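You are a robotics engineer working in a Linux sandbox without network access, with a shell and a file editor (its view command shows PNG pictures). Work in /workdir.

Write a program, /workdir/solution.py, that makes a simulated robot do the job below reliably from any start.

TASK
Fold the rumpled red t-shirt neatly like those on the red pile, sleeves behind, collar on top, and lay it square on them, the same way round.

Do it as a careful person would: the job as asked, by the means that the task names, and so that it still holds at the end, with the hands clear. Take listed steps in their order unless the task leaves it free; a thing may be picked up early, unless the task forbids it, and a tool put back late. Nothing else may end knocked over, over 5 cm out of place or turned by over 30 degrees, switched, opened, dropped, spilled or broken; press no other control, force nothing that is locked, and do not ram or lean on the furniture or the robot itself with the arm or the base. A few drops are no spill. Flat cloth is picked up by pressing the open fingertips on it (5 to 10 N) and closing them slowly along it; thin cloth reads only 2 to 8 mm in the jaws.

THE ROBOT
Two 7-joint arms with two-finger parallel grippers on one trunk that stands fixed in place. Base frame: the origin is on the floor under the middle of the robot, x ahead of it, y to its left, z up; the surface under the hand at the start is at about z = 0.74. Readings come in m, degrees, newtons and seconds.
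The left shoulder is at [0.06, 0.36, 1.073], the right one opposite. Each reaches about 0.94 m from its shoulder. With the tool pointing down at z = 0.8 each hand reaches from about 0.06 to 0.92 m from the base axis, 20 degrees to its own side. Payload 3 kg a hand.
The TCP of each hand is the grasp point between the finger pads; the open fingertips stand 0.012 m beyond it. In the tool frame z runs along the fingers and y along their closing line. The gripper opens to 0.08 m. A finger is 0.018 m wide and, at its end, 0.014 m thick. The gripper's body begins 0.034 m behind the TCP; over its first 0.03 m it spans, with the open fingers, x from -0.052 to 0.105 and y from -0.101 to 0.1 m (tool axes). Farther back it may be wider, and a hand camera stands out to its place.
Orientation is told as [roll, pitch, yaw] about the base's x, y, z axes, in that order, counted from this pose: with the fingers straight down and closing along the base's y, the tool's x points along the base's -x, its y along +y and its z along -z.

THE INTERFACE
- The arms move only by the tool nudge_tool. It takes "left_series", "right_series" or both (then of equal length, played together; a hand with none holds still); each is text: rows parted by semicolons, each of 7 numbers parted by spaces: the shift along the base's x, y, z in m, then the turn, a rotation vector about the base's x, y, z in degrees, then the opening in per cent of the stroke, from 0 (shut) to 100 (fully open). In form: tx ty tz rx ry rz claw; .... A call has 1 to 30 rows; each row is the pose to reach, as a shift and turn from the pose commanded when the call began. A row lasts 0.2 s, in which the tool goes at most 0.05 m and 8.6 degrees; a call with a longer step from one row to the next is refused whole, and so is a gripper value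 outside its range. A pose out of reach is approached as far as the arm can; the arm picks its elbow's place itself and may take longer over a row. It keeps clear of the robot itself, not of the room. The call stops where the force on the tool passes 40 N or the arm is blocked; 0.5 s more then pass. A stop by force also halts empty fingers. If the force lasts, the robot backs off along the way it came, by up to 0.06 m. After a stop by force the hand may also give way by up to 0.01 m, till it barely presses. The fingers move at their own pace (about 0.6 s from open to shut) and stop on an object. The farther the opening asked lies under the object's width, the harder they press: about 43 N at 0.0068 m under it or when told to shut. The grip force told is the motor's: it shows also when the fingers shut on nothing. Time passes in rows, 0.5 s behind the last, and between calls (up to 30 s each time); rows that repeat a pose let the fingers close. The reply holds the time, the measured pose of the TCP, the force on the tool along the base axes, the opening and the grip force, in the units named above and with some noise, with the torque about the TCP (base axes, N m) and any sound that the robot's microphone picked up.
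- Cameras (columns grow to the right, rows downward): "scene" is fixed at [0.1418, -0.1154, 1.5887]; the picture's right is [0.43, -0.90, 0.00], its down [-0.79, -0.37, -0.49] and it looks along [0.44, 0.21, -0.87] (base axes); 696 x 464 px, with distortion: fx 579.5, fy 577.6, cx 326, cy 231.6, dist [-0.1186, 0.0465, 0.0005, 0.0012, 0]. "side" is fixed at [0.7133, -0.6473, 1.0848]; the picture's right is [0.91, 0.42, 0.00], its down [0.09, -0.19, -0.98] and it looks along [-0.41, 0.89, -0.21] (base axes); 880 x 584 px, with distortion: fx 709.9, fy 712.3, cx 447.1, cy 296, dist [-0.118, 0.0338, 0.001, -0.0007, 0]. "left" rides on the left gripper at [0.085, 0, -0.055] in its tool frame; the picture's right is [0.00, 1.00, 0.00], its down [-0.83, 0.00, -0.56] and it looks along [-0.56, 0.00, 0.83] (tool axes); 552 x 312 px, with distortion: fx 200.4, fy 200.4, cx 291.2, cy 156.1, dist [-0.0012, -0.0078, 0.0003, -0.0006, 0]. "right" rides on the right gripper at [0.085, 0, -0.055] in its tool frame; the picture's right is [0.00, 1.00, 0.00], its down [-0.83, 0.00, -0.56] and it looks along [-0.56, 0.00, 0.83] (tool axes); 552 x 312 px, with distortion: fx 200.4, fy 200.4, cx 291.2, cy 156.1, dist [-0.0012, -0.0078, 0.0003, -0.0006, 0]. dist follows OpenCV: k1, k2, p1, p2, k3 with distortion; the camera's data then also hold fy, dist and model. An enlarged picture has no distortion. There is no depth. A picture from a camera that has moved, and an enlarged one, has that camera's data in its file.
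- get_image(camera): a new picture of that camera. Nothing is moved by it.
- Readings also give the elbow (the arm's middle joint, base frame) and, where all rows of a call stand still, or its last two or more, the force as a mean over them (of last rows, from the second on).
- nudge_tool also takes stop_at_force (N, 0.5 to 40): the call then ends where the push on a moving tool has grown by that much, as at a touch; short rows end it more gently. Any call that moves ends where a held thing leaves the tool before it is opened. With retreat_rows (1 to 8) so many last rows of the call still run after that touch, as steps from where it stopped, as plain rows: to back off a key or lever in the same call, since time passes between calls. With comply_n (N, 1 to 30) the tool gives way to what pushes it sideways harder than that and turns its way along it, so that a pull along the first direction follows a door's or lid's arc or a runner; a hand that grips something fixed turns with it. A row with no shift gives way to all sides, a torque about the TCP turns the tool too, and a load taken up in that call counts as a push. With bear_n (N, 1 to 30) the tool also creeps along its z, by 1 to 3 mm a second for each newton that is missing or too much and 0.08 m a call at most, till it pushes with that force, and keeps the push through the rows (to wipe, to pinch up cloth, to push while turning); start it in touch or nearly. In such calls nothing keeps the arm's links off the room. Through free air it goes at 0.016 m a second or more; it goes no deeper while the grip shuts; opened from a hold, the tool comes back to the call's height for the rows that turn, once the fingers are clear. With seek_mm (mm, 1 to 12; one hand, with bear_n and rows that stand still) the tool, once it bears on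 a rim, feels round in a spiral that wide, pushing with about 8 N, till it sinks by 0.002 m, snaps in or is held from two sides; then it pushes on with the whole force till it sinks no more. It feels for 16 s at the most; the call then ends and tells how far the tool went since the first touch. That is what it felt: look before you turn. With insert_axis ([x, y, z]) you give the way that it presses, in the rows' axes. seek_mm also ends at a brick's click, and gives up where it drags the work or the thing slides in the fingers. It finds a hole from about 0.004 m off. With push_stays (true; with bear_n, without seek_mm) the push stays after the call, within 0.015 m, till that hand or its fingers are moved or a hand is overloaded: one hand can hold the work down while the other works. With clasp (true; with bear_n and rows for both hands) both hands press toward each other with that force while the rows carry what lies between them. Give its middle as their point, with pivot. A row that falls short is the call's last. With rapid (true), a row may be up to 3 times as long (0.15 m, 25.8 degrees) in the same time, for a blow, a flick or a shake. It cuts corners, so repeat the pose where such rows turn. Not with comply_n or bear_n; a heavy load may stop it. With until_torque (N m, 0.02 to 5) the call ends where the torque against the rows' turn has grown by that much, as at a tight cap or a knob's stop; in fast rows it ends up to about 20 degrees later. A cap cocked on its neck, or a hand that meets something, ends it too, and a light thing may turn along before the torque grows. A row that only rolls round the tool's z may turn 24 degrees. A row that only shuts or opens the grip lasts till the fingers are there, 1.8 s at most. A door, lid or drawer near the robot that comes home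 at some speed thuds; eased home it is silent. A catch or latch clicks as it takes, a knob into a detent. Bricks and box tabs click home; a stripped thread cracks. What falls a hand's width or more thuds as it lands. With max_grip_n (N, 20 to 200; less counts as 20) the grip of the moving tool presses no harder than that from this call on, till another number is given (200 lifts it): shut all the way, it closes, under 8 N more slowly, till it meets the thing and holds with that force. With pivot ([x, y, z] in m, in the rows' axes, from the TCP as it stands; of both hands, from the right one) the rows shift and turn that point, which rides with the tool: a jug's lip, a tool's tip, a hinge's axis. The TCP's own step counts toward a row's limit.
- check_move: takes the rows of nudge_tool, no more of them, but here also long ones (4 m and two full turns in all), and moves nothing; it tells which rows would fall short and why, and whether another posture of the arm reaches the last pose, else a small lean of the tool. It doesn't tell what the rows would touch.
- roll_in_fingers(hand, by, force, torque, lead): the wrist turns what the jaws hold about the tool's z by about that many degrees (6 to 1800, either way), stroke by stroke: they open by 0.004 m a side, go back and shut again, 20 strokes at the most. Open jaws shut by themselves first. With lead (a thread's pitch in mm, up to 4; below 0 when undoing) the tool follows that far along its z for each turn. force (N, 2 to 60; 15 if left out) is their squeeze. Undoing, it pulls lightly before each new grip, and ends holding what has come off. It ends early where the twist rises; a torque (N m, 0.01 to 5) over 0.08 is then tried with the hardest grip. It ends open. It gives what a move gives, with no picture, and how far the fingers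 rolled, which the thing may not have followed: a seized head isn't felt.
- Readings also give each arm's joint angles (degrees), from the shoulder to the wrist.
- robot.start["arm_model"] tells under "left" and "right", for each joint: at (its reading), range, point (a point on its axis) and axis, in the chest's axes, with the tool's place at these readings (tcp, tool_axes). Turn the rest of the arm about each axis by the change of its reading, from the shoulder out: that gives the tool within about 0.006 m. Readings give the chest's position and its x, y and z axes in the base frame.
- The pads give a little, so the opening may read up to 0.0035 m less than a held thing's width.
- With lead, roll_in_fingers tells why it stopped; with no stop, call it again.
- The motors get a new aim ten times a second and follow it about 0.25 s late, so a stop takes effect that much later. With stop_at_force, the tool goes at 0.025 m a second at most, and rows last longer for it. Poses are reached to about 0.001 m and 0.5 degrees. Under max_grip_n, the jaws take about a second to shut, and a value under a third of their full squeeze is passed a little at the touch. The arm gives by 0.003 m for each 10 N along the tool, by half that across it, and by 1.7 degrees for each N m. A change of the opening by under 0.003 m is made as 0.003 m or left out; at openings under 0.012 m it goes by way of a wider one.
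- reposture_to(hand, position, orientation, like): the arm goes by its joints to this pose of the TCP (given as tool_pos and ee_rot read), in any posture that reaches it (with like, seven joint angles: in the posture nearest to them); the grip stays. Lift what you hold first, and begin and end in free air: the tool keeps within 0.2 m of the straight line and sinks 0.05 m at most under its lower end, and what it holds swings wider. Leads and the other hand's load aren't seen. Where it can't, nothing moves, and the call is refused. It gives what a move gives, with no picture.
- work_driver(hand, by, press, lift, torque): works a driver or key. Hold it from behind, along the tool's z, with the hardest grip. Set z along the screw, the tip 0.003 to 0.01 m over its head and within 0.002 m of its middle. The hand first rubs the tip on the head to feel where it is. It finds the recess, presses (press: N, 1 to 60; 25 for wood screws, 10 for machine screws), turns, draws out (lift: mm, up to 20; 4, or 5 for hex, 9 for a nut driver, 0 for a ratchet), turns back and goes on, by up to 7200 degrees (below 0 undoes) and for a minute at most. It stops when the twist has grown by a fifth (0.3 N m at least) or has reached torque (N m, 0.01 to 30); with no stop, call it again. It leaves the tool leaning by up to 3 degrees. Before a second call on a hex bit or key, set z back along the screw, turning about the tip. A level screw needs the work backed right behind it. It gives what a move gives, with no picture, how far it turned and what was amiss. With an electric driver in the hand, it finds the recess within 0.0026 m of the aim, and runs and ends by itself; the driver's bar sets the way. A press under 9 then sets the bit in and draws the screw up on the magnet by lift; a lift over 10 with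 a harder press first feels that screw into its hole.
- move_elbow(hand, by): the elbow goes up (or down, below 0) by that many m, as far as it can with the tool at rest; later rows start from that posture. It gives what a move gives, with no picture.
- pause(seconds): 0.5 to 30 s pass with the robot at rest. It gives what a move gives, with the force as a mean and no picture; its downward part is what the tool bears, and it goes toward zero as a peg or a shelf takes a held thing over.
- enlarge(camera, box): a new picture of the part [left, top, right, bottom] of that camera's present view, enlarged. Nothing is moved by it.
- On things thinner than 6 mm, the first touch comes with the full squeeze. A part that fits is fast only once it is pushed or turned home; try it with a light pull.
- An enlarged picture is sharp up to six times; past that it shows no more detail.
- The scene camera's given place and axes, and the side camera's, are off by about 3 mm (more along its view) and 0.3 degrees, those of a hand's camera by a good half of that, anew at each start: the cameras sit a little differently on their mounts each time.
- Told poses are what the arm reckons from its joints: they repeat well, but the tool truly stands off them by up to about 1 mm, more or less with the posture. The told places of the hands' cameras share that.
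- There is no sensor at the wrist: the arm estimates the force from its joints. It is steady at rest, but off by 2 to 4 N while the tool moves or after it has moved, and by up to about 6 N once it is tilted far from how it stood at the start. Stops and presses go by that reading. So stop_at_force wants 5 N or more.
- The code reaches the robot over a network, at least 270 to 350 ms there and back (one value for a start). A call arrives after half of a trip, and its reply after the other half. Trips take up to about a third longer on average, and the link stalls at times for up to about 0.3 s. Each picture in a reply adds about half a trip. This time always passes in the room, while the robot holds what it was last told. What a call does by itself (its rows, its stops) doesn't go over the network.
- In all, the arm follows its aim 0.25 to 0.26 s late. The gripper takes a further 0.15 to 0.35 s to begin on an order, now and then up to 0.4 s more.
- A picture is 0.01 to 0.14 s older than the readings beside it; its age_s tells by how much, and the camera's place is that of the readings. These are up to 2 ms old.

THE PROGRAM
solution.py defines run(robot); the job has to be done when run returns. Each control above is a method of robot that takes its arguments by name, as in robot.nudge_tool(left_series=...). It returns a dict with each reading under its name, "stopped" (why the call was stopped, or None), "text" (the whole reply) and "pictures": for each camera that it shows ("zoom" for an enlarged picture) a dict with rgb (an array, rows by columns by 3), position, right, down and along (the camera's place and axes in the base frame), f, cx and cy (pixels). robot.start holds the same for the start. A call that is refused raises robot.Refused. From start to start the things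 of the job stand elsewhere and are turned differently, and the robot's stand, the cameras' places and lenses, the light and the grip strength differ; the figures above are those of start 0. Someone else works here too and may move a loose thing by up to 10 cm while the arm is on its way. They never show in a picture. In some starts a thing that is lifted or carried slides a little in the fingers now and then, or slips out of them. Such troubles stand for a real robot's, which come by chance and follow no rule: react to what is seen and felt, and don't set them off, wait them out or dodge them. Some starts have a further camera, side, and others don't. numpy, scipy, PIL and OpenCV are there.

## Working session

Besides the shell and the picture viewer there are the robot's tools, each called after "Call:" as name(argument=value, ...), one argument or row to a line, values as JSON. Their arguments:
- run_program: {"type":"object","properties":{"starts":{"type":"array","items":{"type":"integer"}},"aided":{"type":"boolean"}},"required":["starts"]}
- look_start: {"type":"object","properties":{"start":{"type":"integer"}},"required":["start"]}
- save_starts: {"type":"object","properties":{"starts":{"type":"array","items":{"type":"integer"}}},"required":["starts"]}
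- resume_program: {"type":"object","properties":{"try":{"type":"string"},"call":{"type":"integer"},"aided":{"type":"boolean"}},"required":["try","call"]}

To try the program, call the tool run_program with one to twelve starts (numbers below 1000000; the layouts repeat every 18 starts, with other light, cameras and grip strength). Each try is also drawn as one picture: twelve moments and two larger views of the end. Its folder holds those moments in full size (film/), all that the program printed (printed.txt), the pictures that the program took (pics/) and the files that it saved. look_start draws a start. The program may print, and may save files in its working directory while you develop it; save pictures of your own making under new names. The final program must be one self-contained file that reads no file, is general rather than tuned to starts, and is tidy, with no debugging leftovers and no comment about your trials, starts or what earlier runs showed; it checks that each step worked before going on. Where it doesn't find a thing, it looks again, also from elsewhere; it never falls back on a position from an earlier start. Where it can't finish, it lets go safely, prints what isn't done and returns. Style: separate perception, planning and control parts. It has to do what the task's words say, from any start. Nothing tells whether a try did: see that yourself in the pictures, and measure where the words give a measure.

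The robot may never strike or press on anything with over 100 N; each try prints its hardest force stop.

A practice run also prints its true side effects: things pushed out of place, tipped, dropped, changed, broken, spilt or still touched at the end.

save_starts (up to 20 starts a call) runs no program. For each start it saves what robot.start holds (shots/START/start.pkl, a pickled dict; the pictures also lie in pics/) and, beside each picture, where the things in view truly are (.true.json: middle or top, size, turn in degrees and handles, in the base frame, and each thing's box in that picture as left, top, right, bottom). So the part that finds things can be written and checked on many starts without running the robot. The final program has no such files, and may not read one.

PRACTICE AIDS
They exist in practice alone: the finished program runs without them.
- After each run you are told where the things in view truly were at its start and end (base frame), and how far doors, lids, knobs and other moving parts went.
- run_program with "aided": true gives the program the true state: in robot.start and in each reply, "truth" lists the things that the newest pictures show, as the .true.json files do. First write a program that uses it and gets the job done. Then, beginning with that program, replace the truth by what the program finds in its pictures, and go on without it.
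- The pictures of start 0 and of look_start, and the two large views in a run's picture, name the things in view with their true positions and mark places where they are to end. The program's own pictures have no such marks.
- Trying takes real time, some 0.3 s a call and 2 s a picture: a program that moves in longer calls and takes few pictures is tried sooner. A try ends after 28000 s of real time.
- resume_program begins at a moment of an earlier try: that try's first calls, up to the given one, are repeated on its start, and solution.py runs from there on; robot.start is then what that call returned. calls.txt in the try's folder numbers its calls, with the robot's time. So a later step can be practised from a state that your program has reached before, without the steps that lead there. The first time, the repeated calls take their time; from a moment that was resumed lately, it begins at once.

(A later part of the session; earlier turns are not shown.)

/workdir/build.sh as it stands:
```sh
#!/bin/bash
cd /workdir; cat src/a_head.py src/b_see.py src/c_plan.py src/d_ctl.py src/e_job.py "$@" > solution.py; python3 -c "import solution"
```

```bash
cd /workdir && cat src/c_plan.py src/d_ctl.py
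```

```text
# ---------------------------------------------------------------------------------------------------------------------
# Planning
# ---------------------------------------------------------------------------------------------------------------------

# A pose is an array: the place of the TCP, the yaw, the fingers' lean as a level vector, and the opening in per cent.
PLACE, HEIGHT, YAW, LEAN, OPENING = slice(0, 3), 2, 3, slice(4, 6), 6

TOUCH = 0.018           # height of the TCP from which a pinch starts to press
BITE = 0.006            # a pinch closes this far inside the cloth's edge
DEEP_BITE = 0.011       # or this far, to get the layers that lie under it too
GATHERED = 0.018        # the cloth that a pinch draws into the jaws
PINCH_OPENING, RELEASE_OPENING = 42, 45
FINGER_SPAN = 0.048     # between the fingertips' middles at that opening
CAMERA = np.array([-0.085, 0, 0.055])       # from the TCP of an upright hand with no yaw
SIDE_BY_SIDE = {"left": -90, "right": 90}   # yaws at which the hands close along x, cameras apart
ROBOT_SHOULDER = {hand: np.array([0.06, 0.36 * SIDE[hand], 1.073]) for hand in HANDS}
UPPER_ARM, FOREARM = 0.327, 0.393
LOW_REACH, HIGH_REACH, INNER_REACH = 0.85, 0.915, 0.36

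# The shirt is folded with its collar near on the left, so that neither arm has to reach over the other hand.
FOLDING_ANGLES = 135, 142, 149

# A two-handed or one-handed move with cloth: where each hand pinches, its path, and the heading it leaves along.
Move = namedtuple("Move", "pinches paths onward")


def pose(point, z, yaw, opening=0, lean=(0, 0)):
    return np.array([point[0], point[1], z, yaw, lean[0], lean[1], opening], float)


def changed(start, shift=(0, 0), rise=0, opening=None):
    end = start + np.r_[shift, rise, 0, 0, 0, 0]
    if opening is not None:
        end[OPENING] = opening
    return end


def rotation(target):
    lean_x, lean_y = target[LEAN]
    return Rotation.from_rotvec([lean_y, -lean_x, 0], degrees=True) * Rotation.from_euler("z", target[YAW], degrees=True)


def bearing(hand, point):
    return heading(point[:2] - ROBOT_SHOULDER[hand][:2])


def reach_margin(hand, target):
    """How far the arm stays from being stretched, from being folded up and from bending its wrist back; negative
    beyond these limits."""
    back = rotation(target).apply([0, 0, 1])
    flange = target[PLACE] + 0.207 * back - ROBOT_SHOULDER[hand]
    towards = np.array([-flange @ back, np.linalg.norm(np.cross(flange, back)) - 0.088])
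    wrist = np.linalg.norm(towards)
    forearm = np.degrees(np.arccos(min((FOREARM ** 2 + wrist ** 2 - UPPER_ARM ** 2) / (2 * FOREARM * wrist), 1)))
    return min(0.702 - wrist, wrist - 0.245, (heading(towards) - forearm - 3) / 500)


def clears_table(target):
    """Whether the gripper's body and camera stay above the table."""
    body = rotation(target).apply([(x, y, 0.034) for x in (-0.105, 0.052) for y in (-0.1, 0.1)])
    return target[HEIGHT] + body[:, 2].min() > TABLE_Z + 0.01


def posture(hand, target):
    """Joint angles with the elbow straight above the arm, where it keeps clear of the room."""
    direction = bearing(hand, target)
    return [-SIDE[hand] * direction, 15, 0, 120, 0, 45, SIDE[hand] * (target[YAW] - direction)]


def leaned(hand, target, toward, wish=0, least=-15, most=25):
    """The pose with its fingers leaning along a heading, as near to the wished angle as reach allows."""
    options = [pose(target, target[HEIGHT], target[YAW], target[OPENING], angle * unit(toward))
               for angle in sorted(np.arange(least, most + 1, 2.5), key=lambda a: abs(a - wish))]
    return max(options, key=lambda option: (clears_table(option), min(reach_margin(hand, option), 0)))


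def reachable(hand, target, most=30):
    return leaned(hand, target, bearing(hand, target), most=most)


def in_reach(hand, target):
    return target if reach_margin(hand, target) >= 0 else reachable(hand, target)


def within_reach(poses):
    return all(reach_margin(hand, target) >= 0 for hand, target in poses.items())


def alike(poses, others):
    return all(distance(poses[hand][:2], others[hand][:2]) < 0.05 for hand in poses)


def lifted(hand, start, rise):
    """A pose above another. Close to the shoulder it lies further out, or the elbow would swing back into the room."""
    out = max(0.42 - distance(start[:2], ROBOT_SHOULDER[hand][:2]), 0)
    return in_reach(hand, changed(start, out * unit(bearing(hand, start)), rise))


def closing_yaw(hand, point, line, near):
    """The yaw within the wrist's range at which the fingers close along a line, nearest to a given yaw."""
    yaws = wrap(line - 90) + np.arange(-360, 361, 180)
    wrist = SIDE[hand] * (yaws - bearing(hand, point))
    return min(yaws[(wrist > -198) & (wrist < 105)], key=lambda yaw: abs(yaw - near))


def on_table(point, site):
    """The nearest point at which the fingers have the table under them."""
    return np.array([max(point[0], site.near + 0.01), point[1]])


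def over_edge(top, site):
    """Whether a shoulder lies too close to the table's edge to be pinched."""
    return min(edge.point[0] for edge in top.edges.values()) < site.near + 0.005


def up_from_hem(hand, corner, least):
    """How far up its side a hem corner is pinched: further where the corner itself is out of reach."""
    return np.clip(least + 1.5 * (distance(corner, ROBOT_SHOULDER[hand][:2]) - LOW_REACH), least, 0.07)


def pinch_pose(hand, point, inward, near_yaw, wish=0, thickness=0, floor=TABLE_Z):
    """A pinch that closes along a heading, with the inner fingertip on cloth of some thickness and the outer one on
    the floor. Beyond that the hand leans only about the closing line: a positive lean lowers its camera. At the end
    of its reach it also turns the line."""
    options = []
    for turn in (0, 15, -15, 30, -30, 45, -45):
        yaw = closing_yaw(hand, point, inward + turn, near_yaw)
        upright = pose(point, floor + TOUCH + thickness, yaw, PINCH_OPENING)
        options.append(leaned(hand, upright, yaw, wish, least=-25, most=15))
        options[-1][LEAN] += np.degrees(thickness / FINGER_SPAN) * unit(inward + turn)
    return max(options, key=lambda option: min(reach_margin(hand, option), 0))


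def pair_pinches(points, lines):
    """Pinches for both hands that will be side by side once their line is turned along y. Hands that are close
    together lean apart, and one that has the other arm reaching past it leans back."""
    turn = wrap(90 - heading(points["left"] - points["right"]))
    span = distance(*points.values())
    apart, passing = 10 if span < 0.2 else 0, 40 if span < 0.27 else 52
    return {hand: pinch_pose(hand, points[hand], lines[hand], SIDE_BY_SIDE[hand] - turn,
                             15 if -SIDE[hand] * turn > passing else apart) for hand in HANDS}


def viewpoint(hand, point, height):
    """A pose from which the hand's camera looks down on a point, past the open fingers."""
    target = pose((0, 0), 0, SIDE_BY_SIDE[hand], 100, (0, 15 * SIDE[hand]))
    target[PLACE] = at(point + (0, 0.06 * SIDE[hand]), TABLE_Z + height) - rotation(target).apply(CAMERA)
    target[:2] = max(target[0], 0.36), SIDE[hand] * max(SIDE[hand] * target[1], -0.15)
    while reach_margin(hand, target) < 0 and target[0] > 0.36:
        target[0] -= 0.01
    return target


def parking(hand):
    return pose((0.42, 0.32 * SIDE[hand]), 1.16, SIDE_BY_SIDE[hand], 100)


def best_frame(site, angles, footprint, reaches):
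    """Where a footprint lies clear on the table with some of its points (hand, point, limit) in reach. The first of
    the angles is preferred."""
    origins = np.stack(np.meshgrid(np.arange(0.2, 0.9, 0.005), np.arange(-0.4, 0.4, 0.005)), axis=-1).reshape(-1, 2)
    options = []
    for angle in angles:
        turned = Frame(0, angle)
        low, high = origins + turned.world(footprint).min(axis=0), origins + turned.world(footprint).max(axis=0)
        clearance = np.minimum(low[:, 1] - site.right, site.left - high[:, 1])
        cost = (np.maximum(site.near + 0.015 - low[:, 0], 0) + 2 * np.maximum(0.03 - clearance, 0)
                + 0.1 * np.maximum(0.07 - clearance, 0) + 0.0003 * abs(angle - angles[0]))
        for hand, point, limit in reaches:
            way = np.linalg.norm(origins + turned.world(point) - ROBOT_SHOULDER[hand][:2], axis=1)
            cost += 3 * np.maximum(way - limit, 0) + 3 * np.maximum(INNER_REACH - way, 0) + 0.02 * way ** 4
        cost += np.maximum(0.315 - low[:, 0], 0)
        options.append((cost.min(), Frame(origins[cost.argmin()], angle)))
    return min(options, key=lambda option: option[0])[1]


def lay_profile(drop):
    """Way gone and height over the surface for a hand that lays down what hangs from it."""
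    return [(0, drop + 0.045), (0, drop + 0.005), (0.035, drop - 0.055), (drop - 0.068, 0.06), (drop + 0.01, 0.022)]


def lay_pose(hand, point, height, turn):
    return reachable(hand, pose(point, TABLE_Z + height, SIDE_BY_SIDE[hand] + turn), most=30 if height < 0.1 else 65)


def plan_side_hang(cuff, hem, site):
    """Hangs the shirt by a cuff and a hem corner and lays it out away from the robot."""
    cuff_hand = "left" if cuff.point[1] > hem.point[1] else "right"
    hem_hand, side = OTHER[cuff_hand], SIDE[cuff_hand]
    up = up_from_hem(hem_hand, hem.point, 0.009)
    points = {cuff_hand: on_table(cuff.point + 0.011 * unit(cuff.along) + BITE * unit(cuff.inward), site),
              hem_hand: on_table(hem.point + 0.008 * unit(hem.along) + up * unit(hem.inward), site)}
    pinches = pair_pinches(points, {cuff_hand: cuff.inward, hem_hand: hem.along})
    profile = lay_profile(0.425)
    travel = profile[-1][0]
    footprint = np.array([(-0.035, 0), (0.11, 0), (0.28, 0.07), (0.47, 0.01), (0.38, -0.30), (0.11, -0.24)]) * (1, side)
    frame = best_frame(site, side * np.array([20, 10, 0]), footprint,
                       [(cuff_hand, (0, 0), HIGH_REACH), (cuff_hand, footprint[3], LOW_REACH - 0.02),
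                        (hem_hand, footprint[4], LOW_REACH - 0.02), (hem_hand, footprint[1], LOW_REACH)])
    span = min(0.288, 1.3 * distance(*points.values()))
    paths = {cuff_hand: [lay_pose(cuff_hand, frame.world((way, 0)), height, frame.angle) for way, height in profile],
             hem_hand: [lay_pose(hem_hand, frame.world((way - 0.09 * way / travel, -span * side)),
                                 height - 0.05 * (1 - way / travel), frame.angle) for way, height in profile]}
    return Move(pinches, paths, frame.angle)


def plan_shoulder_hang(top, site):
    """Hangs the shirt by its shoulders and lays it out towards the robot, where it is to be folded."""
    angle = heading(top.edges[1].point - top.edges[-1].point) - 90
    left_side = 1 if abs(wrap(angle)) < 90 else -1
    edges = {hand: top.edges[left_side * SIDE[hand]] for hand in HANDS}
    points = {hand: on_table(edge.point - BITE * unit(edge.outward), site) for hand, edge in edges.items()}
    pinches = pair_pinches(points, {hand: angle + 180 + np.clip(wrap(edge.outward - angle), -45, 45)
                                    for hand, edge in edges.items()})
    across = min(distance(*points.values()) / 2 + 0.008, HANGER[1])
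    profile = [(way - LENGTH - 0.022, height) for way, height in lay_profile(LENGTH + HANGER[0])]
    footprint = [(along, side * out) for side in (1, -1) for along, out in [*TOP_EDGE[-4:], (-LENGTH, HALF_WIDTH)]]
    goal = best_frame(site, FOLDING_ANGLES, footprint,
                      [("left", (-LENGTH, -across), HIGH_REACH), ("right", (-LENGTH + 0.05, -HALF_WIDTH), LOW_REACH),
                       ("left", (-0.12, 0.2), LOW_REACH), ("right", (profile[-1][0], across), LOW_REACH)])
    paths = {hand: [lay_pose(hand, goal.world((along, -SIDE[hand] * across)), height, goal.angle - 180)
                    for along, height in profile] for hand in HANDS}
    return Move(pinches, paths, goal.angle)


def arc(hand, start, point, rise):
    """Poses that carry a pinched edge over a fold to a point."""
    poses = []
    for angle in np.linspace(0, np.pi, 9)[1:]:
        step = (1 - np.cos(angle)) / 2 * (at(point, TABLE_Z + 0.026) - start[PLACE])
        poses.append(in_reach(hand, changed(start, step[:2], step[2] + rise * np.sin(angle), 0)))
    return poses


def room(point, right):
    """How far a point lies to the left of the right arm, and that direction."""
    aside = unit(bearing("right", right) + 90)
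    return (point - ROBOT_SHOULDER["right"])[:2] @ aside, aside


def give_room(left, right):
    """The left hand's pose, leaned away from the right forearm where that reaches closely past it."""
    gap, aside = room(left[PLACE] + rotation(left).apply([0, 0, 0.25]), right)
    lean = np.clip(np.degrees((0.19 - gap) / 0.25), 0, 18)
    return pose(left, left[HEIGHT], left[YAW], left[OPENING], left[LEAN] - lean * aside)


def plan_side_fold(shirt, body, width, site):
    """Folds a side over the back by its sleeve and its hem corner, for a packet of some width. The second side makes
    up for what the first came out too wide or too narrow. Where the right arm is in its way, the left hand waits."""
    frame, side = body.frame, -1 if 1 in body.folded else 1
    local = frame.local(shirt.outline) * (1, side)
    sleeve = local[(local[:, 0] > -0.17) & (local[:, 0] < -0.105)]
    up = up_from_hem("right", frame.world((-LENGTH, side * HALF_WIDTH)), 0.014)
    hem = frame.local(shirt.edge_near(frame.world((-LENGTH + up, side * (HALF_WIDTH + 0.01)))).point) * (1, side)
    inward, pinches, paths = frame.angle - 90 * side, {}, {}
    for hand, edge, yaw, wish, line in (("left", sleeve[sleeve[:, 1].argmax()], frame.angle - 180, 15, width / 2 + 0.008),
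                                        ("right", hem, frame.angle, 0, width / 2 + 0.001)):
        point = on_table(frame.world((edge - (0, BITE)) * (1, side)), site)
        along, across = frame.local(point) * (1, side) + (0, BITE)
        if body.folded:
            first_side = -local[np.abs(local[:, 0] - along) < 0.04, 1].min()
            line = np.clip(width + 0.003 - first_side, line - 0.012, line + 0.012)
        flap = max(across - line, 0.03)
        pinches[hand] = pinch_pose(hand, point, inward, yaw, wish)
        goal = frame.world((along, side * (across - 2 * flap + GATHERED)))
        paths[hand] = arc(hand, pinches[hand], goal, 0.72 * (flap - 0.012))
    left, right = paths["left"], paths["right"]
    if room(left[-1][PLACE], right[-1])[0] > 0.15:
        paths["left"] = [give_room(*poses) for poses in zip(left, right)]
    else:
        paths["left"] = [*np.linspace(changed(pinches["left"], opening=0), left[1], len(right) + 1)[1:], *left[2:]]
    return Move(pinches, paths, inward)


def plan_half_fold(strip, frame, site):
    """Folds the collar end over the hem, by the shoulders. A strip whose hem is out of reach is drawn nearer first.
    The hands lean apart, and the left one is turned in to keep its forearm from the right one."""
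    local = frame.local(strip.outline)
    top = local[(local[:, 0] > -0.08) & (local[:, 0] < -0.04), 1]
    draw = max(0, distance(frame.world((-0.34, -0.07)), ROBOT_SHOULDER["left"][:2]) - 0.795)
    pinches, paths = {}, {}
    for hand, turn, inset, wish in ("left", -20, 0.011, 15), ("right", 0, 0.016, 10):
        side = -SIDE[hand]
        across = side * max(np.max(side * top) - inset, 0.066)
        along = local[np.abs(local[:, 1] - across) < max(np.abs(local[:, 1] - across).min(), 0.002) + 0.001, 0].max()
        pinches[hand] = pinch_pose(hand, on_table(frame.world((along - DEEP_BITE, across)), site), frame.angle + 180 + turn,
                                   SIDE_BY_SIDE[hand] + frame.angle - 180, wish, 0.004)
        drawn = changed(pinches[hand], draw * unit(frame.angle), 0.012, 0)
        paths[hand] = [drawn] + arc(hand, drawn, frame.world((draw - LENGTH - along + GATHERED, across + CREEP)), 0.116)
    return Move(pinches, paths, frame.angle + 180)


# A packet drawn by a corner follows like a trailer, with its axle this far behind the hand and its collar this far
# round from the course. Its top half creeps a little towards the hand.
TRAILER, LEAD, CREEP = 0.15, 141, 0.004
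# The axle's way still to go, the hand's height over the table, and how much nearer that brings the hand to the axle.
# The hand is highest where the packet's far half climbs the pile, which it would otherwise push along.
CLIMB = np.array([(0, 0.15, 0.05), (0.04, 0.145, 0.047), (0.085, 0.12, 0.035), (0.14, 0.085, 0.018),
                  (0.225, 0.075, 0.015), (0.30, 0.035, 0)])


def fold_corner(packet, pile, side):
    """The left hand's pinch at a corner of a packet's fold, and where the hand is to let go of it on the pile."""
    corner = np.array((DEEP_BITE, side * (packet.width / 2 - 0.015)))
    point = packet.frame.world(corner)
    on_pile = cv2.pointPolygonTest(pile.corners(0.01).astype(np.float32), tuple(point), False) > 0
    pinch = pinch_pose("left", point, packet.frame.angle, packet.frame.angle + 90 * side, thickness=0.009,
                       floor=PILE_Z if on_pile else TABLE_Z)
    return pinch, packet.laid_on(pile).frame.world(corner + (GATHERED, 0))


def plan_transfer(packet, pile, site):
    """Draws the packet onto the pile by the left corner of its fold, on a curve that ends as straight as there is
    room for."""
    pinch, end = fold_corner(packet, pile, 1)
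    course = pile.frame.angle + LEAD
    first, last = pinch[:2] - TRAILER * unit(packet.frame.angle + LEAD), end - TRAILER * unit(course)

    def holding(point, height, direction):
        yaw = min(pinch[YAW] + wrap(direction - LEAD - packet.frame.angle), bearing("left", point) + 105)
        return reachable("left", pose(point, TABLE_Z + height, yaw))

    share = np.linspace(0, 1, 31)[:, None]
    for run_up in np.linspace(min(0.3, 0.6 * distance(first, last)), 0.03, 12):
        bend = last - run_up * unit(course)
        track = (1 - share) ** 2 * first + 2 * share * (1 - share) * bend + share ** 2 * last
        directions = heading(((1 - share) * (bend - first) + share * (last - bend)).T)
        to_go = np.r_[np.cumsum(np.linalg.norm(np.diff(track[::-1], axis=0), axis=1))[::-1], 0]
        heights, nearer = (np.interp(to_go, CLIMB[:, 0], CLIMB[:, k]) for k in (1, 2))
        path = [holding(axle + (TRAILER - near) * unit(direction), height, direction)
                for axle, near, height, direction in zip(track, nearer, heights, directions)][2:]
        if all(reach_margin("left", step) >= 0 and step[0] < site.far - 0.13 for step in path):
            break
    path += [holding(end - back * unit(course), height, course) for back, height in ((0.02, 0.11), (0, 0.07))]
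    return Move({"left": pinch}, {"left": [changed(pinch, opening=0), *path]}, pile.frame.angle + 180)


def plan_tug(packet, pile):
    """Draws the corner of the fold that lags most to its place on the pile, or None where pulling doesn't help."""
    lags = (packet.laid_on(pile).corners() - packet.corners())[:2] @ pile.frame.axes.T
    pulls = {side: np.array([min(along, 0), side * max(side * across, 0)]) for side, (along, across) in zip((1, -1), lags)}
    side = max(pulls, key=lambda key: np.linalg.norm(pulls[key]))
    if np.linalg.norm(pulls[side]) < 0.012:
        return None
    pinch, _ = fold_corner(packet, pile, side)
    end = pinch[:2] + (pulls[side] + (GATHERED, 0)) @ pile.frame.axes
    yaw = min(pinch[YAW] + wrap(pile.frame.angle - packet.frame.angle), bearing("left", end) + 100)
    path = [changed(pinch, rise=0.015, opening=0), pose(end, PILE_Z + 0.045, yaw), pose(end, PILE_Z + 0.03, yaw)]
    return Move({"left": pinch}, {"left": [in_reach("left", step) for step in path]}, pile.frame.angle + 180)

# ---------------------------------------------------------------------------------------------------------------------
# Control
# ---------------------------------------------------------------------------------------------------------------------

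class Trouble(Exception):
    """A step didn't work; the job lets go, looks and goes on from what it sees."""


class Arms:
    """Moves the hands through absolute poses and takes pictures."""
    ROW_WAY, ROW_TURN, CALL_ROWS = 0.047, 8.3, 30

    def __init__(self, robot):
        self.robot, self.readings = robot, robot.start
        self.yaw = {hand: -60 * SIDE[hand] for hand in HANDS}
        self.opening = {hand: min(100, self.gap(hand) / 0.0008) * (self.gap(hand) > 0.009) for hand in HANDS}

    def gap(self, hand):
        return self.readings[hand + "_finger_gap"]

    def holds(self, hand, thickness=0.0007):
        return self.opening[hand] == 0 and self.gap(hand) > thickness

    def pose(self, hand):
        turned = Rotation.from_euler("xyz", self.readings[hand + "_ee_rot"], degrees=True)
        fingers = turned.apply([0, 0, -1])
        lean = np.degrees(np.arccos(np.clip(-fingers[2], -1, 1))) * unit(heading(fingers))
        now = pose(self.readings[hand + "_tool_pos"], self.readings[hand + "_tool_pos"][2], 0, self.opening[hand], lean)
        yaw = heading((rotation(now).inv() * turned).apply([1, 0, 0]))
        now[YAW] = self.yaw[hand] + wrap(yaw - self.yaw[hand])
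        return now

    @staticmethod
    def series(start, rows):
        back = rotation(start).inv()
        return ";".join("%.4f %.4f %.4f %.2f %.2f %.2f %.1f" % (
            *(row - start)[PLACE], *(rotation(row) * back).as_rotvec(degrees=True), row[OPENING]) for row in rows)

    def play(self, rows, **options):
        """Runs rows of poses; raises Trouble where they are stopped or fall short."""
        for first in range(0, len(next(iter(rows.values()))), self.CALL_ROWS):
            part = {hand: poses[first:first + self.CALL_ROWS] for hand, poses in rows.items()}
            texts = {hand + "_series": self.series(rows[hand][first - 1] if first else self.pose(hand), poses)
                     for hand, poses in part.items()}
            try:
                self.readings = self.robot.nudge_tool(**texts, **options)
            except self.robot.Refused as refusal:
                raise Trouble(f"a move was refused: {refusal}") from refusal
            for hand, poses in part.items():
                self.yaw[hand], self.opening[hand] = poses[-1][YAW], poses[-1][OPENING]
            if self.readings["stopped"]:
                raise Trouble(f"a move was stopped: {self.readings['stopped']}")
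            if "out of reach" in self.readings["text"]:
                raise Trouble("a move fell short")

    def move(self, paths, way=ROW_WAY, settle=0, **options):
        """Takes the hands together through equally many poses, by straight lines."""
        rows = {hand: [self.pose(hand)] for hand in paths}
        for targets in zip(*paths.values()):
            steps = [target - rows[hand][-1] for hand, target in zip(paths, targets)]
            count = int(max(max(np.linalg.norm(step[PLACE]) / way,
                                (abs(step[YAW]) + np.linalg.norm(step[LEAN])) / self.ROW_TURN) for step in steps)) + 1
            for hand, target in zip(paths, targets):
                rows[hand].extend(np.linspace(rows[hand][-1], target, count + 1)[1:])
        self.play({hand: poses[1:] + poses[-1:] * settle for hand, poses in rows.items()}, **options)

    def go(self, hand, target):
        """Takes a hand through free air to a pose, with its elbow up."""
        if self.pose(hand)[HEIGHT] < PILE_Z + 0.05:
            self.move({hand: [lifted(hand, self.pose(hand), 0.09)]})
        if np.abs(self.pose(hand) - target)[:OPENING] @ [1, 1, 1, 0.001, 0.001, 0.001] > 0.008:
            try:
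                self.readings = self.robot.reposture_to(
                    hand=hand, position=target[PLACE].tolist(), like=[float(q) for q in posture(hand, target)],
                    orientation=rotation(target).as_euler("xyz", degrees=True).tolist())
            except self.robot.Refused as refusal:
                raise Trouble(f"the {hand} arm finds no way: {refusal}") from refusal
            self.yaw[hand] = target[YAW]
            if self.readings["stopped"]:
                raise Trouble(f"a move was stopped: {self.readings['stopped']}")

    def open(self, hands, opening):
        rows = {hand: [changed(self.pose(hand), opening=opening)] for hand in hands if self.opening[hand] != opening}
        if rows:
            self.play(rows)

    def pinch(self, poses, middle):
        """Presses the open fingertips on the cloth and closes them. A hand that gets too little tries again, nearer
        to the garment's middle."""
        trying = poses
        for attempt in range(3):
            if attempt:
                self.move({hand: [changed(self.pose(hand), opening=PINCH_OPENING), changed(target, rise=0.02)]
                           for hand, target in trying.items()}, way=0.01)
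            self.move({hand: [target] for hand, target in trying.items()}, way=0.035)
            self.play({hand: [self.pose(hand)] * 2 + [changed(self.pose(hand), opening=0)] for hand in trying}, bear_n=7)
            trying = {hand: changed(target, 0.006 * unit(heading(middle - target[:2])))
                      for hand, target in trying.items() if not self.holds(hand, 0.0014)}
            if not trying:
                break
        self.check_hold(poses)

    def check_hold(self, hands):
        for hand in hands:
            if not self.holds(hand):
                raise Trouble(f"the {hand} hand holds no cloth")

    def carry(self, paths, ends, **options):
        """Moves with cloth in the hands. Where only one of two loses it, the other still takes it to its end pose."""
        try:
            self.move(paths, **options)
            self.check_hold(paths)
        except Trouble:
            if len(paths) == 2 and self.holds("left") != self.holds("right"):
                self.move({hand: [ends[hand]] for hand in paths}, way=0.03)
            raise

    def release(self, hands, onward, stroke):
        """Opens the hands, each about its inner finger, strokes the freed edge flat along a heading, and lifts off."""
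        paths = {}
        for hand in hands:
            opened = changed(self.pose(hand), 0.0004 * RELEASE_OPENING * unit(onward), opening=RELEASE_OPENING)
            paths[hand] = [in_reach(hand, changed(opened, way * unit(onward), rise))
                           for way, rise in ((0, 0), (0, 0), (stroke, 0), (stroke, 0.035))]
            paths[hand].append(lifted(hand, paths[hand][-1], 0.055))
        self.move(paths, way=0.02)

    def let_go(self):
        """Opens the hands where they are and takes them up. An arm that was stopped first gets its elbow clear."""
        for hand in HANDS if self.readings["stopped"] else ():
            with suppress(self.robot.Refused):
                self.readings = self.robot.move_elbow(hand=hand, by=0.15)
        for hand in HANDS:
            with suppress(Trouble):
                self.open([hand], RELEASE_OPENING)
                if self.pose(hand)[HEIGHT] < PILE_Z + 0.1:
                    raised = in_reach(hand, changed(self.pose(hand), rise=0.035))
                    self.move({hand: [raised, lifted(hand, raised, 0.055)]})

    def picture(self, camera):
        return self.robot.get_image(camera=camera)["pictures"][camera]

    def close_up(self, camera, picture, points):
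        """An enlarged picture of the part of a camera's view that holds the points."""
        pixels, size = project(picture, points), np.array(picture["rgb"].shape[1::-1])
        low, high = np.clip(pixels.min(axis=0), 0, size - 20), np.clip(pixels.max(axis=0), 20, size)
        return self.robot.enlarge(camera=camera, box=[int(k) for k in (*low, *high)])["pictures"]["zoom"]
```

```bash
cd /workdir && cat src/e_job.py; cat dev/dbg.py
```

```text
# ---------------------------------------------------------------------------------------------------------------------
# The job
# ---------------------------------------------------------------------------------------------------------------------

class Job:
    """Looks, takes the shirt one step further from the state it is seen in, and looks again."""
    ROUNDS = 36
    LOOKOUTS = np.array([(0.55, -0.03), (0.7, 0.1), (0.45, -0.15), (0.45, 0.1)])

    def __init__(self, robot):
        self.arms = Arms(robot)
        self.shirt_at = self.pile_at = self.site = self.pile = None
        self.as_seen = None     # the table in the fixed camera at the last look
        self.carried = None     # the packet, once it is on its way to the pile
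        self.spent = []         # pairs of places by which the shirt was just hung, or couldn't be
        self.hangs = self.hangs_in_a_row = self.alarms = self.tugs = 0
        self.undone = "the shirt and the pile aren't found"

    # Looking

    def pictures_from(self, hand, point, height):
        """Pictures of both hand cameras, the first from above a point."""
        self.arms.go(OTHER[hand], parking(OTHER[hand]))
        self.arms.go(hand, viewpoint(hand, point, height))
        self.arms.open([hand], 100)
        self.as_seen = table_view([self.arms.picture("scene")])
        return [self.arms.picture(hand), self.arms.picture(OTHER[hand])]

    def detail(self, hand, picture, garment, z, without=None):
        """The garment again, from an enlarged picture."""
        low, high = garment.outline.min(axis=0) - 0.03, garment.outline.max(axis=0) + 0.03
        box = np.array([(x, y, z) for x in (low[0], high[0]) for y in (low[1], high[1])])
        garments = TopView([self.arms.close_up(hand, picture, box), picture], z, low, high).garments(without)
        if not garments:
            raise Trouble("the cloth doesn't show in the enlarged picture")
        return garments[0]

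    def survey(self):
        """Finds the pile by its print, the shirt, and the clear part of the table."""
        for lookout in self.LOOKOUTS:
            pictures = self.pictures_from("right", lookout, 0.53)
            garments = table_view(pictures).garments()
            if len(garments) >= 2:
                pile = max(garments, key=Garment.print_area)
                shirt = next(garment for garment in garments if garment is not pile)
                self.shirt_at, self.pile_at = shirt.centre, pile.centre
                self.arms.go("right", parking("right"))
                self.site = find_site(table_view([self.arms.picture("right"), *pictures]), shirt, pile)
                return self.measure_pile()
        raise Trouble("the shirt and the pile aren't both in view")

    def look(self):
        """The shirt from close by. It is looked for where it should be, then from elsewhere."""
        for lookout in self.LOOKOUTS:
            aimed = self.shirt_at
            pictures = self.pictures_from("right", aimed, 0.53)
            view = table_view(pictures)
            pile, *others = sorted(view.garments(), key=lambda g: distance(g.centre, self.pile_at)) or [None]
            if others:
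                self.pile_at, self.site = pile.centre, self.site._replace(left=pile.outline[:, 1].min())
            touched = None if others else self.pile
            shirt = max(others or view.garments(touched), key=lambda g: g.area, default=None)
            self.shirt_at = shirt.centre if shirt else lookout
            if shirt and distance(shirt.centre, aimed) < 0.09:
                return self.detail("right", pictures[0], shirt, CLOTH_Z, touched)
        raise Trouble("the shirt isn't in view")

    def look_at_pile(self, z):
        """The pile's top from close by, and whether another garment lies apart from it."""
        for _ in range(3):
            aimed = self.pile_at
            pictures = self.pictures_from("left", aimed - (0, 0.05), 0.45)
            garments = TopView(pictures[:1], z, aimed - 0.35, aimed + 0.35, 0.002).garments()
            pile = min(garments, key=lambda g: distance(g.centre, aimed), default=None)
            self.pile_at = pile.centre if pile else aimed + (0.05, 0)
            if pile and distance(pile.centre, aimed) < 0.06:
                return self.detail("left", pictures[0], pile, z), len(table_view(pictures[:1]).garments()) > 1
        raise Trouble("the pile isn't in view")

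    def measure_pile(self):
        pile = measure_packet(self.look_at_pile(PILE_Z - 0.005)[0])
        if not pile:
            raise Trouble("the pile's edges aren't made out")
        self.pile = pile

    # Steps

    def take(self, pinches, middle):
        """Pinches the cloth, unless something has been moved since the last look."""
        for hand in HANDS:
            if hand not in pinches:
                self.arms.go(hand, parking(hand))
        for hand in sorted(pinches, reverse=True):
            self.arms.go(hand, lifted(hand, pinches[hand], 0.09))
        self.arms.open(pinches, PINCH_OPENING)
        if self.alarms < 3 and self.as_seen.differs(table_view([self.arms.picture("scene")])):
            self.alarms, self.spent = self.alarms + 1, []
            raise Trouble("something on the table has been moved")
        self.alarms = 0
        self.arms.pinch(pinches, middle)

    def hang_and_lay(self, shirt, move):
        arms, paths = self.arms, move.paths
        ends = {hand: path[-1] for hand, path in paths.items()}
        self.take(move.pinches, shirt.centre)
        self.shirt_at = np.mean([path[k][:2] for path in paths.values() for k in (0, -1)], axis=0)
        slack = (paths["right"][0] - paths["left"][0])[:2] * 0.055
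        arms.carry({hand: [changed(arms.pose(hand), rise=0.11), changed(paths[hand][0], SIDE[hand] * slack)]
                    for hand in HANDS}, ends)
        arms.carry({hand: paths[hand][:1] for hand in HANDS}, ends, way=0.008, settle=3)
        arms.carry({hand: paths[hand][1:] for hand in HANDS}, ends, way=0.03)
        arms.release(HANDS, move.onward, 0.025)
        self.spent = [ends]

    def carry_out(self, move, middle, way, stroke):
        """Takes the cloth along the paths and lets it go. A hand that is done first makes way for the other; one that
        is left alone by a slip lays the cloth back where it took it."""
        paths = move.paths
        ends = {hand: changed(pinch, -0.01 * unit(move.onward), 0.008, 0) for hand, pinch in move.pinches.items()}
        self.take(move.pinches, middle)
        while paths:
            count = min(map(len, paths.values()))
            self.arms.carry({hand: path[:count] for hand, path in paths.items()}, ends, way=way)
            done = [hand for hand in paths if len(paths[hand]) == count]
            self.arms.release(done, move.onward, stroke)
            paths = {hand: path[count:] for hand, path in paths.items() if hand not in done}
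            if paths:
                self.arms.go(done[0], parking(done[0]))

    def spread(self, shirt, top, face_down):
        """Hangs the shirt up and lays it out. It is hung by its shoulders where that leaves it face down, but not
        again and again, and not again where its collar is tucked under. Else it is hung by a side."""
        self.undone = "the shirt doesn't lie flat and isn't folded"
        if top and (abs(wrap(top.frame.angle)) > 90) == face_down:
            tucked = shirt.gaps(top.frame, NECK_EDGE).mean() > 0.007 or over_edge(top, self.site)
            if self.hangs_in_a_row < (1 if tucked else 3):
                self.hangs, self.hangs_in_a_row = self.hangs + 1, self.hangs_in_a_row + 1
                return self.hang_and_lay(shirt, plan_shoulder_hang(top, self.site))
        self.hangs_in_a_row = 0
        for corners in chain(side_corners(shirt, top.frame, face_down) if top else (), cuff_and_hem_corners(shirt)):
            move = plan_side_hang(*corners, self.site)
            if within_reach(move.pinches) and not any(alike(move.pinches, places) for places in self.spent):
                self.spent.append(move.pinches)
                return self.hang_and_lay(shirt, move)
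        self.spent = []
        raise Trouble("the shirt shows no corners to lift it by")

    def fold(self, shirt, body):
        self.undone, self.spent, self.hangs_in_a_row = "the shirt is only partly folded", [], 0
        if len(body.folded) < 2:
            self.carry_out(plan_side_fold(shirt, body, self.pile.width, self.site), shirt.centre, 0.03, 0.005)
        else:
            self.carry_out(plan_half_fold(shirt, body.frame, self.site), shirt.centre, 0.03, 0.005)
            self.shirt_at = body.frame.world((-0.75 * LENGTH, 0))

    def transfer(self, shirt, packet):
        self.undone = "the folded shirt isn't on the pile"
        self.measure_pile()
        self.carried = packet
        self.carry_out(plan_transfer(packet, self.pile, self.site), shirt.centre, 0.02, 0)

    def square_up(self, heap):
        """Checks how the packet lies on the pile and draws it straighter. Tells whether no more is to be done."""
        packet = find_on_pile(heap, self.pile, self.carried)
        pile = pile_under(heap, self.pile, packet)
        misfit = packet.misfit(pile)
        self.undone = f"the shirt lies {misfit:.3f} m off the pile's edges" if misfit > 0.025 else None
        if misfit > 0.12:
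            move = plan_transfer(packet, pile, self.site)
        else:
            move = plan_tug(packet, pile) if misfit > 0.018 and self.tugs < 4 else None
        if not move:
            return True
        self.tugs += 1
        self.carry_out(move, packet.corners().mean(axis=0), 0.012, 0)
        return False

    def advance(self):
        """Takes the next step. Tells whether no more is to be done."""
        if not self.pile:
            self.survey()
        if self.carried:
            heap, apart = self.look_at_pile(PILE_Z + 0.012)
            if not apart:
                return self.square_up(heap)
        shirt = self.look()
        packet = measure_packet(shirt) if shirt.area < 0.045 else None
        if packet and packet.resembles(self.pile):
            self.transfer(shirt, packet)
            return False
        self.carried = None
        face_down = shirt.print_area() < 0.0002
        body = find_open_body(shirt) or find_folded_body(shirt, self.pile.width / 2 + 0.003, FOLDING_ANGLES[1])
        top = top_of(shirt, body.frame) if body and not body.folded else find_top(shirt)
        placed = body and face_down and abs(wrap(body.frame.angle - FOLDING_ANGLES[1])) < 20
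        if placed and (body.smooth or body.straight and (self.hangs >= 3 or over_edge(top, self.site))):
            self.fold(shirt, body)
        else:
            self.spread(shirt, top, face_down)
        return False

    def run(self):
        for _ in range(self.ROUNDS):
            try:
                if self.advance():
                    break
            except Trouble as trouble:
                print(f"Letting go to look again: {trouble}.")
                self.arms.let_go()
        for hand in HANDS:
            with suppress(Trouble):
                self.arms.go(hand, parking(hand))
        print(f"Not done: {self.undone}." if self.undone else "The shirt lies folded on the pile.")


def run(robot):
    Job(robot).run()


# ---- development wrapper ----
import time as _time, traceback as _tb, inspect as _insp
_T0=_time.time()
def log(*a):
    with open('log.txt','a') as f: print(*a,file=f)
def _fmt(v):
    if isinstance(v,np.ndarray): return '('+' '.join('%.3f'%x for x in v.ravel()[:8])+')'
    if isinstance(v,(float,np.floating)): return '%.4f'%v if abs(v)<1 else '%.1f'%v
    if isinstance(v,dict): return '{'+', '.join('%s:%s'%(str(k)[:1] if isinstance(k,str) else k,_fmt(x)) for k,x in v.items())+'}'
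    if isinstance(v,(tuple,list)): return type(v).__name__[0]+'['+' '.join(_fmt(x) for x in v)+']'
    if isinstance(v,Garment): return 'G(%s a%.3f p%.1f)'%(_fmt(v.centre),v.area,v.print_area()*1e4)
    return str(v)[:30]
_play=Arms.play
def _lplay(s,rows,**o):
    tag='/'.join([f.function for f in _insp.stack()[1:4] if f.function not in('move','w','carry')][:2])
    try: _play(s,rows,**o)
    finally:
        l=s.readings; f=lambda v,n=3:' '.join('%.*f'%(n,x) for x in v)
        log('[%s] t=%.1f real=%.0f %s'%(tag,l['time_s'],_time.time()-_T0,l['stopped'] or ''))
        for h in HANDS:
            if h in rows: log('   ',h[0],f(l[h+'_tool_pos']),'|',f(s.pose(h)[3:6],0),'| F',f(l[h+'_wrist_force'],0),'| gap %.1f'%(l[h+'_finger_gap']*1e3),'| el',f(l[h+'_elbow'],2),'| q',f(l[h+'_joint angles'],0))
        extra=[x for x in l['text'].split('\n') if not x.startswith(('left_','right_','time_s','chest','left joints','right joints','stopped in'))]
        if extra: log('    !!',extra)
Arms.play=_lplay
_go=Arms.go
def _lgo(s,h,t):
    t0=s.readings['time_s']
    try: _go(s,h,t)
    finally:
        l=s.readings; f=lambda v,n=3:' '.join('%.*f'%(n,x) for x in v)
        if l['time_s']!=t0:
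            log('[go] t=%.1f real=%.0f %s'%(l['time_s'],_time.time()-_T0,l['stopped'] or ''))
            log('   ',h[0],f(l[h+'_tool_pos']),'|',f(s.pose(h)[3:6],0),'| F',f(l[h+'_wrist_force'],0),'| gap %.1f'%(l[h+'_finger_gap']*1e3),'| el',f(l[h+'_elbow'],2),'| q',f(l[h+'_joint angles'],0))
            extra=[x for x in l['text'].split('\n') if not x.startswith(('left_','right_','time_s','chest','left joints','right joints','stopped in'))]
            if extra: log('    !!',extra)
Arms.go=_lgo
def _trace(fn):
    def w(*a,**k):
        r=fn(*a,**k); log('>',fn.__name__,_fmt(r)[:200]); return r
    return w
for _n in [n for n in list(globals()) if n.startswith(('find_','measure_','plan_','fit_'))]: globals()[_n]=_trace(globals()[_n])
_n_img=[0]
_detail=Job.detail
def _ldetail(s,*a,**k):
    g=_detail(s,*a,**k); _n_img[0]+=1
    if g is not None:
        log('> detail',_n_img[0],_fmt(g))
        np.savez_compressed('v%02d.npz'%_n_img[0],rgb=g.view.rgb.astype(np.uint8),low=g.view.low,red=g.view.red,table=g.view.table)
    return g
Job.detail=_ldetail

_run=Job.run
def _lrun(s):
    try: _run(s)
    except Exception as e:
        log('EXC',_tb.format_exc()[-900:]); print('EXC',repr(e)[:150])
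Job.run=_lrun
_close=Arms.close_up
def _lclose(s,camera,picture,points):
    pixels, size = project(picture, points), np.array(picture["rgb"].shape[1::-1])
    low, high = np.clip(pixels.min(axis=0), 0, size - 20), np.clip(pixels.max(axis=0), 20, size)
    r=s.robot.enlarge(camera=camera, box=[int(k) for k in (*low, *high)])
    if r.get('truth'):
        T=r['truth'] if isinstance(r['truth'],list) else r['truth']['things']
        log('> truth',' | '.join(sorted('%s %s %s'%(t['name'][:3],t['centre'],t.get('top_z',t.get('yaw'))) for t in T if 'shirt' in t['name'])))
    return r["pictures"]["zoom"]
Arms.close_up=_lclose
def _ldiff(s,o):
    a=ndimage.binary_opening(s.red & o.table | s.table & o.red, iterations=2).sum()*s.cell**2; log('> swapped %.5f'%a); return _diff(s,o)
_diff=TopView.differs; TopView.differs=_ldiff
```

```bash
cd /workdir && (timeout 280 python3 dry.py 034_start308 2>&1 | tail -8; timeout 250 python3 dry.py 034_start312 2>&1 | tail -5); ls; ls -d runs/* tries/* 2>/dev/null | tail -3
```

```text
> plan_shoulder_hang M[{l:(0.703 0.098 0.758 -179.968 0.000 -0.000 42.000), r:(0.454 -0.064 0.758 65.848 6.137
> plan_side_fold M[{l:(0.322 -0.195 0.758 -44.551 10.689 -10.523 42.000), r:(0.564 -0.321 0.758 135.449 0.000 
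> plan_side_fold M[{l:(0.623 0.112 0.758 -44.516 10.696 -10.517 42.000), r:(0.755 -0.123 0.758 135.484 -0.000 
> plan_half_fold M[{l:(0.474 0.074 0.762 -152.451 -11.091 -11.171 42.000), r:(0.368 -0.029 0.762 47.549 10.273
> plan_transfer M[{l:(0.611 -0.030 0.767 45.000 7.596 -7.596 42.000)} {l:l[(0.611 -0.030 0.767 45.000 7.596 -7
> plan_tug M[{l:(0.520 0.244 0.807 -107.413 10.251 -3.215 42.000)} {l:l[(0.520 0.244 0.822 -107.413 10.251 -3.
The shirt lies folded on the pile.
   all     gap 0.158 HH ey 0.38 ty 0.48 err 0.000 lim 14 r4 low 0.019
  File "/workdir/dry.py", line 20, in survey
  File "/workdir/solution.py", line 1050, in measure_pile
  File "/workdir/dry.py", line 22, in lp
EXC StopIteration()
   all     gap 0.466 WH ey 0.35 ty 0.41 err 0.000 lim 34 r4 low 0.280
bt.py
build.sh
cast.py
dev
dry.py
fake.py
fk.sh
fp.py
fv.py
kin.py
last.py
lg.sh
lm.py
mont.py
nk.py
ob.py
ortho.py
ov.py
pe.py
pics
pics.py
pl.py
pt.py
runs
seq.py
shots
solution.py
src
src_026
src_029
src_033
src_034
start0
sw.py
tp1.py
tp2.py
tt.py
tv.py
tvw.py
util.py
view
vv.py
runs/035_start334
runs/035_start335
runs/035_start336
```

```bash
cd /workdir && ls -d runs/034_*; ls runs/034_start312 2>/dev/null | head -3; ./build.sh dev/dbg.py
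```

```text
runs/034_start306
runs/034_start308
runs/034_start309
runs/034_start310
runs/034_start313
runs/034_start314
runs/034_start315
runs/034_start316
runs/034_start318
runs/034_start321
runs/034_start322
runs/034_start323
```

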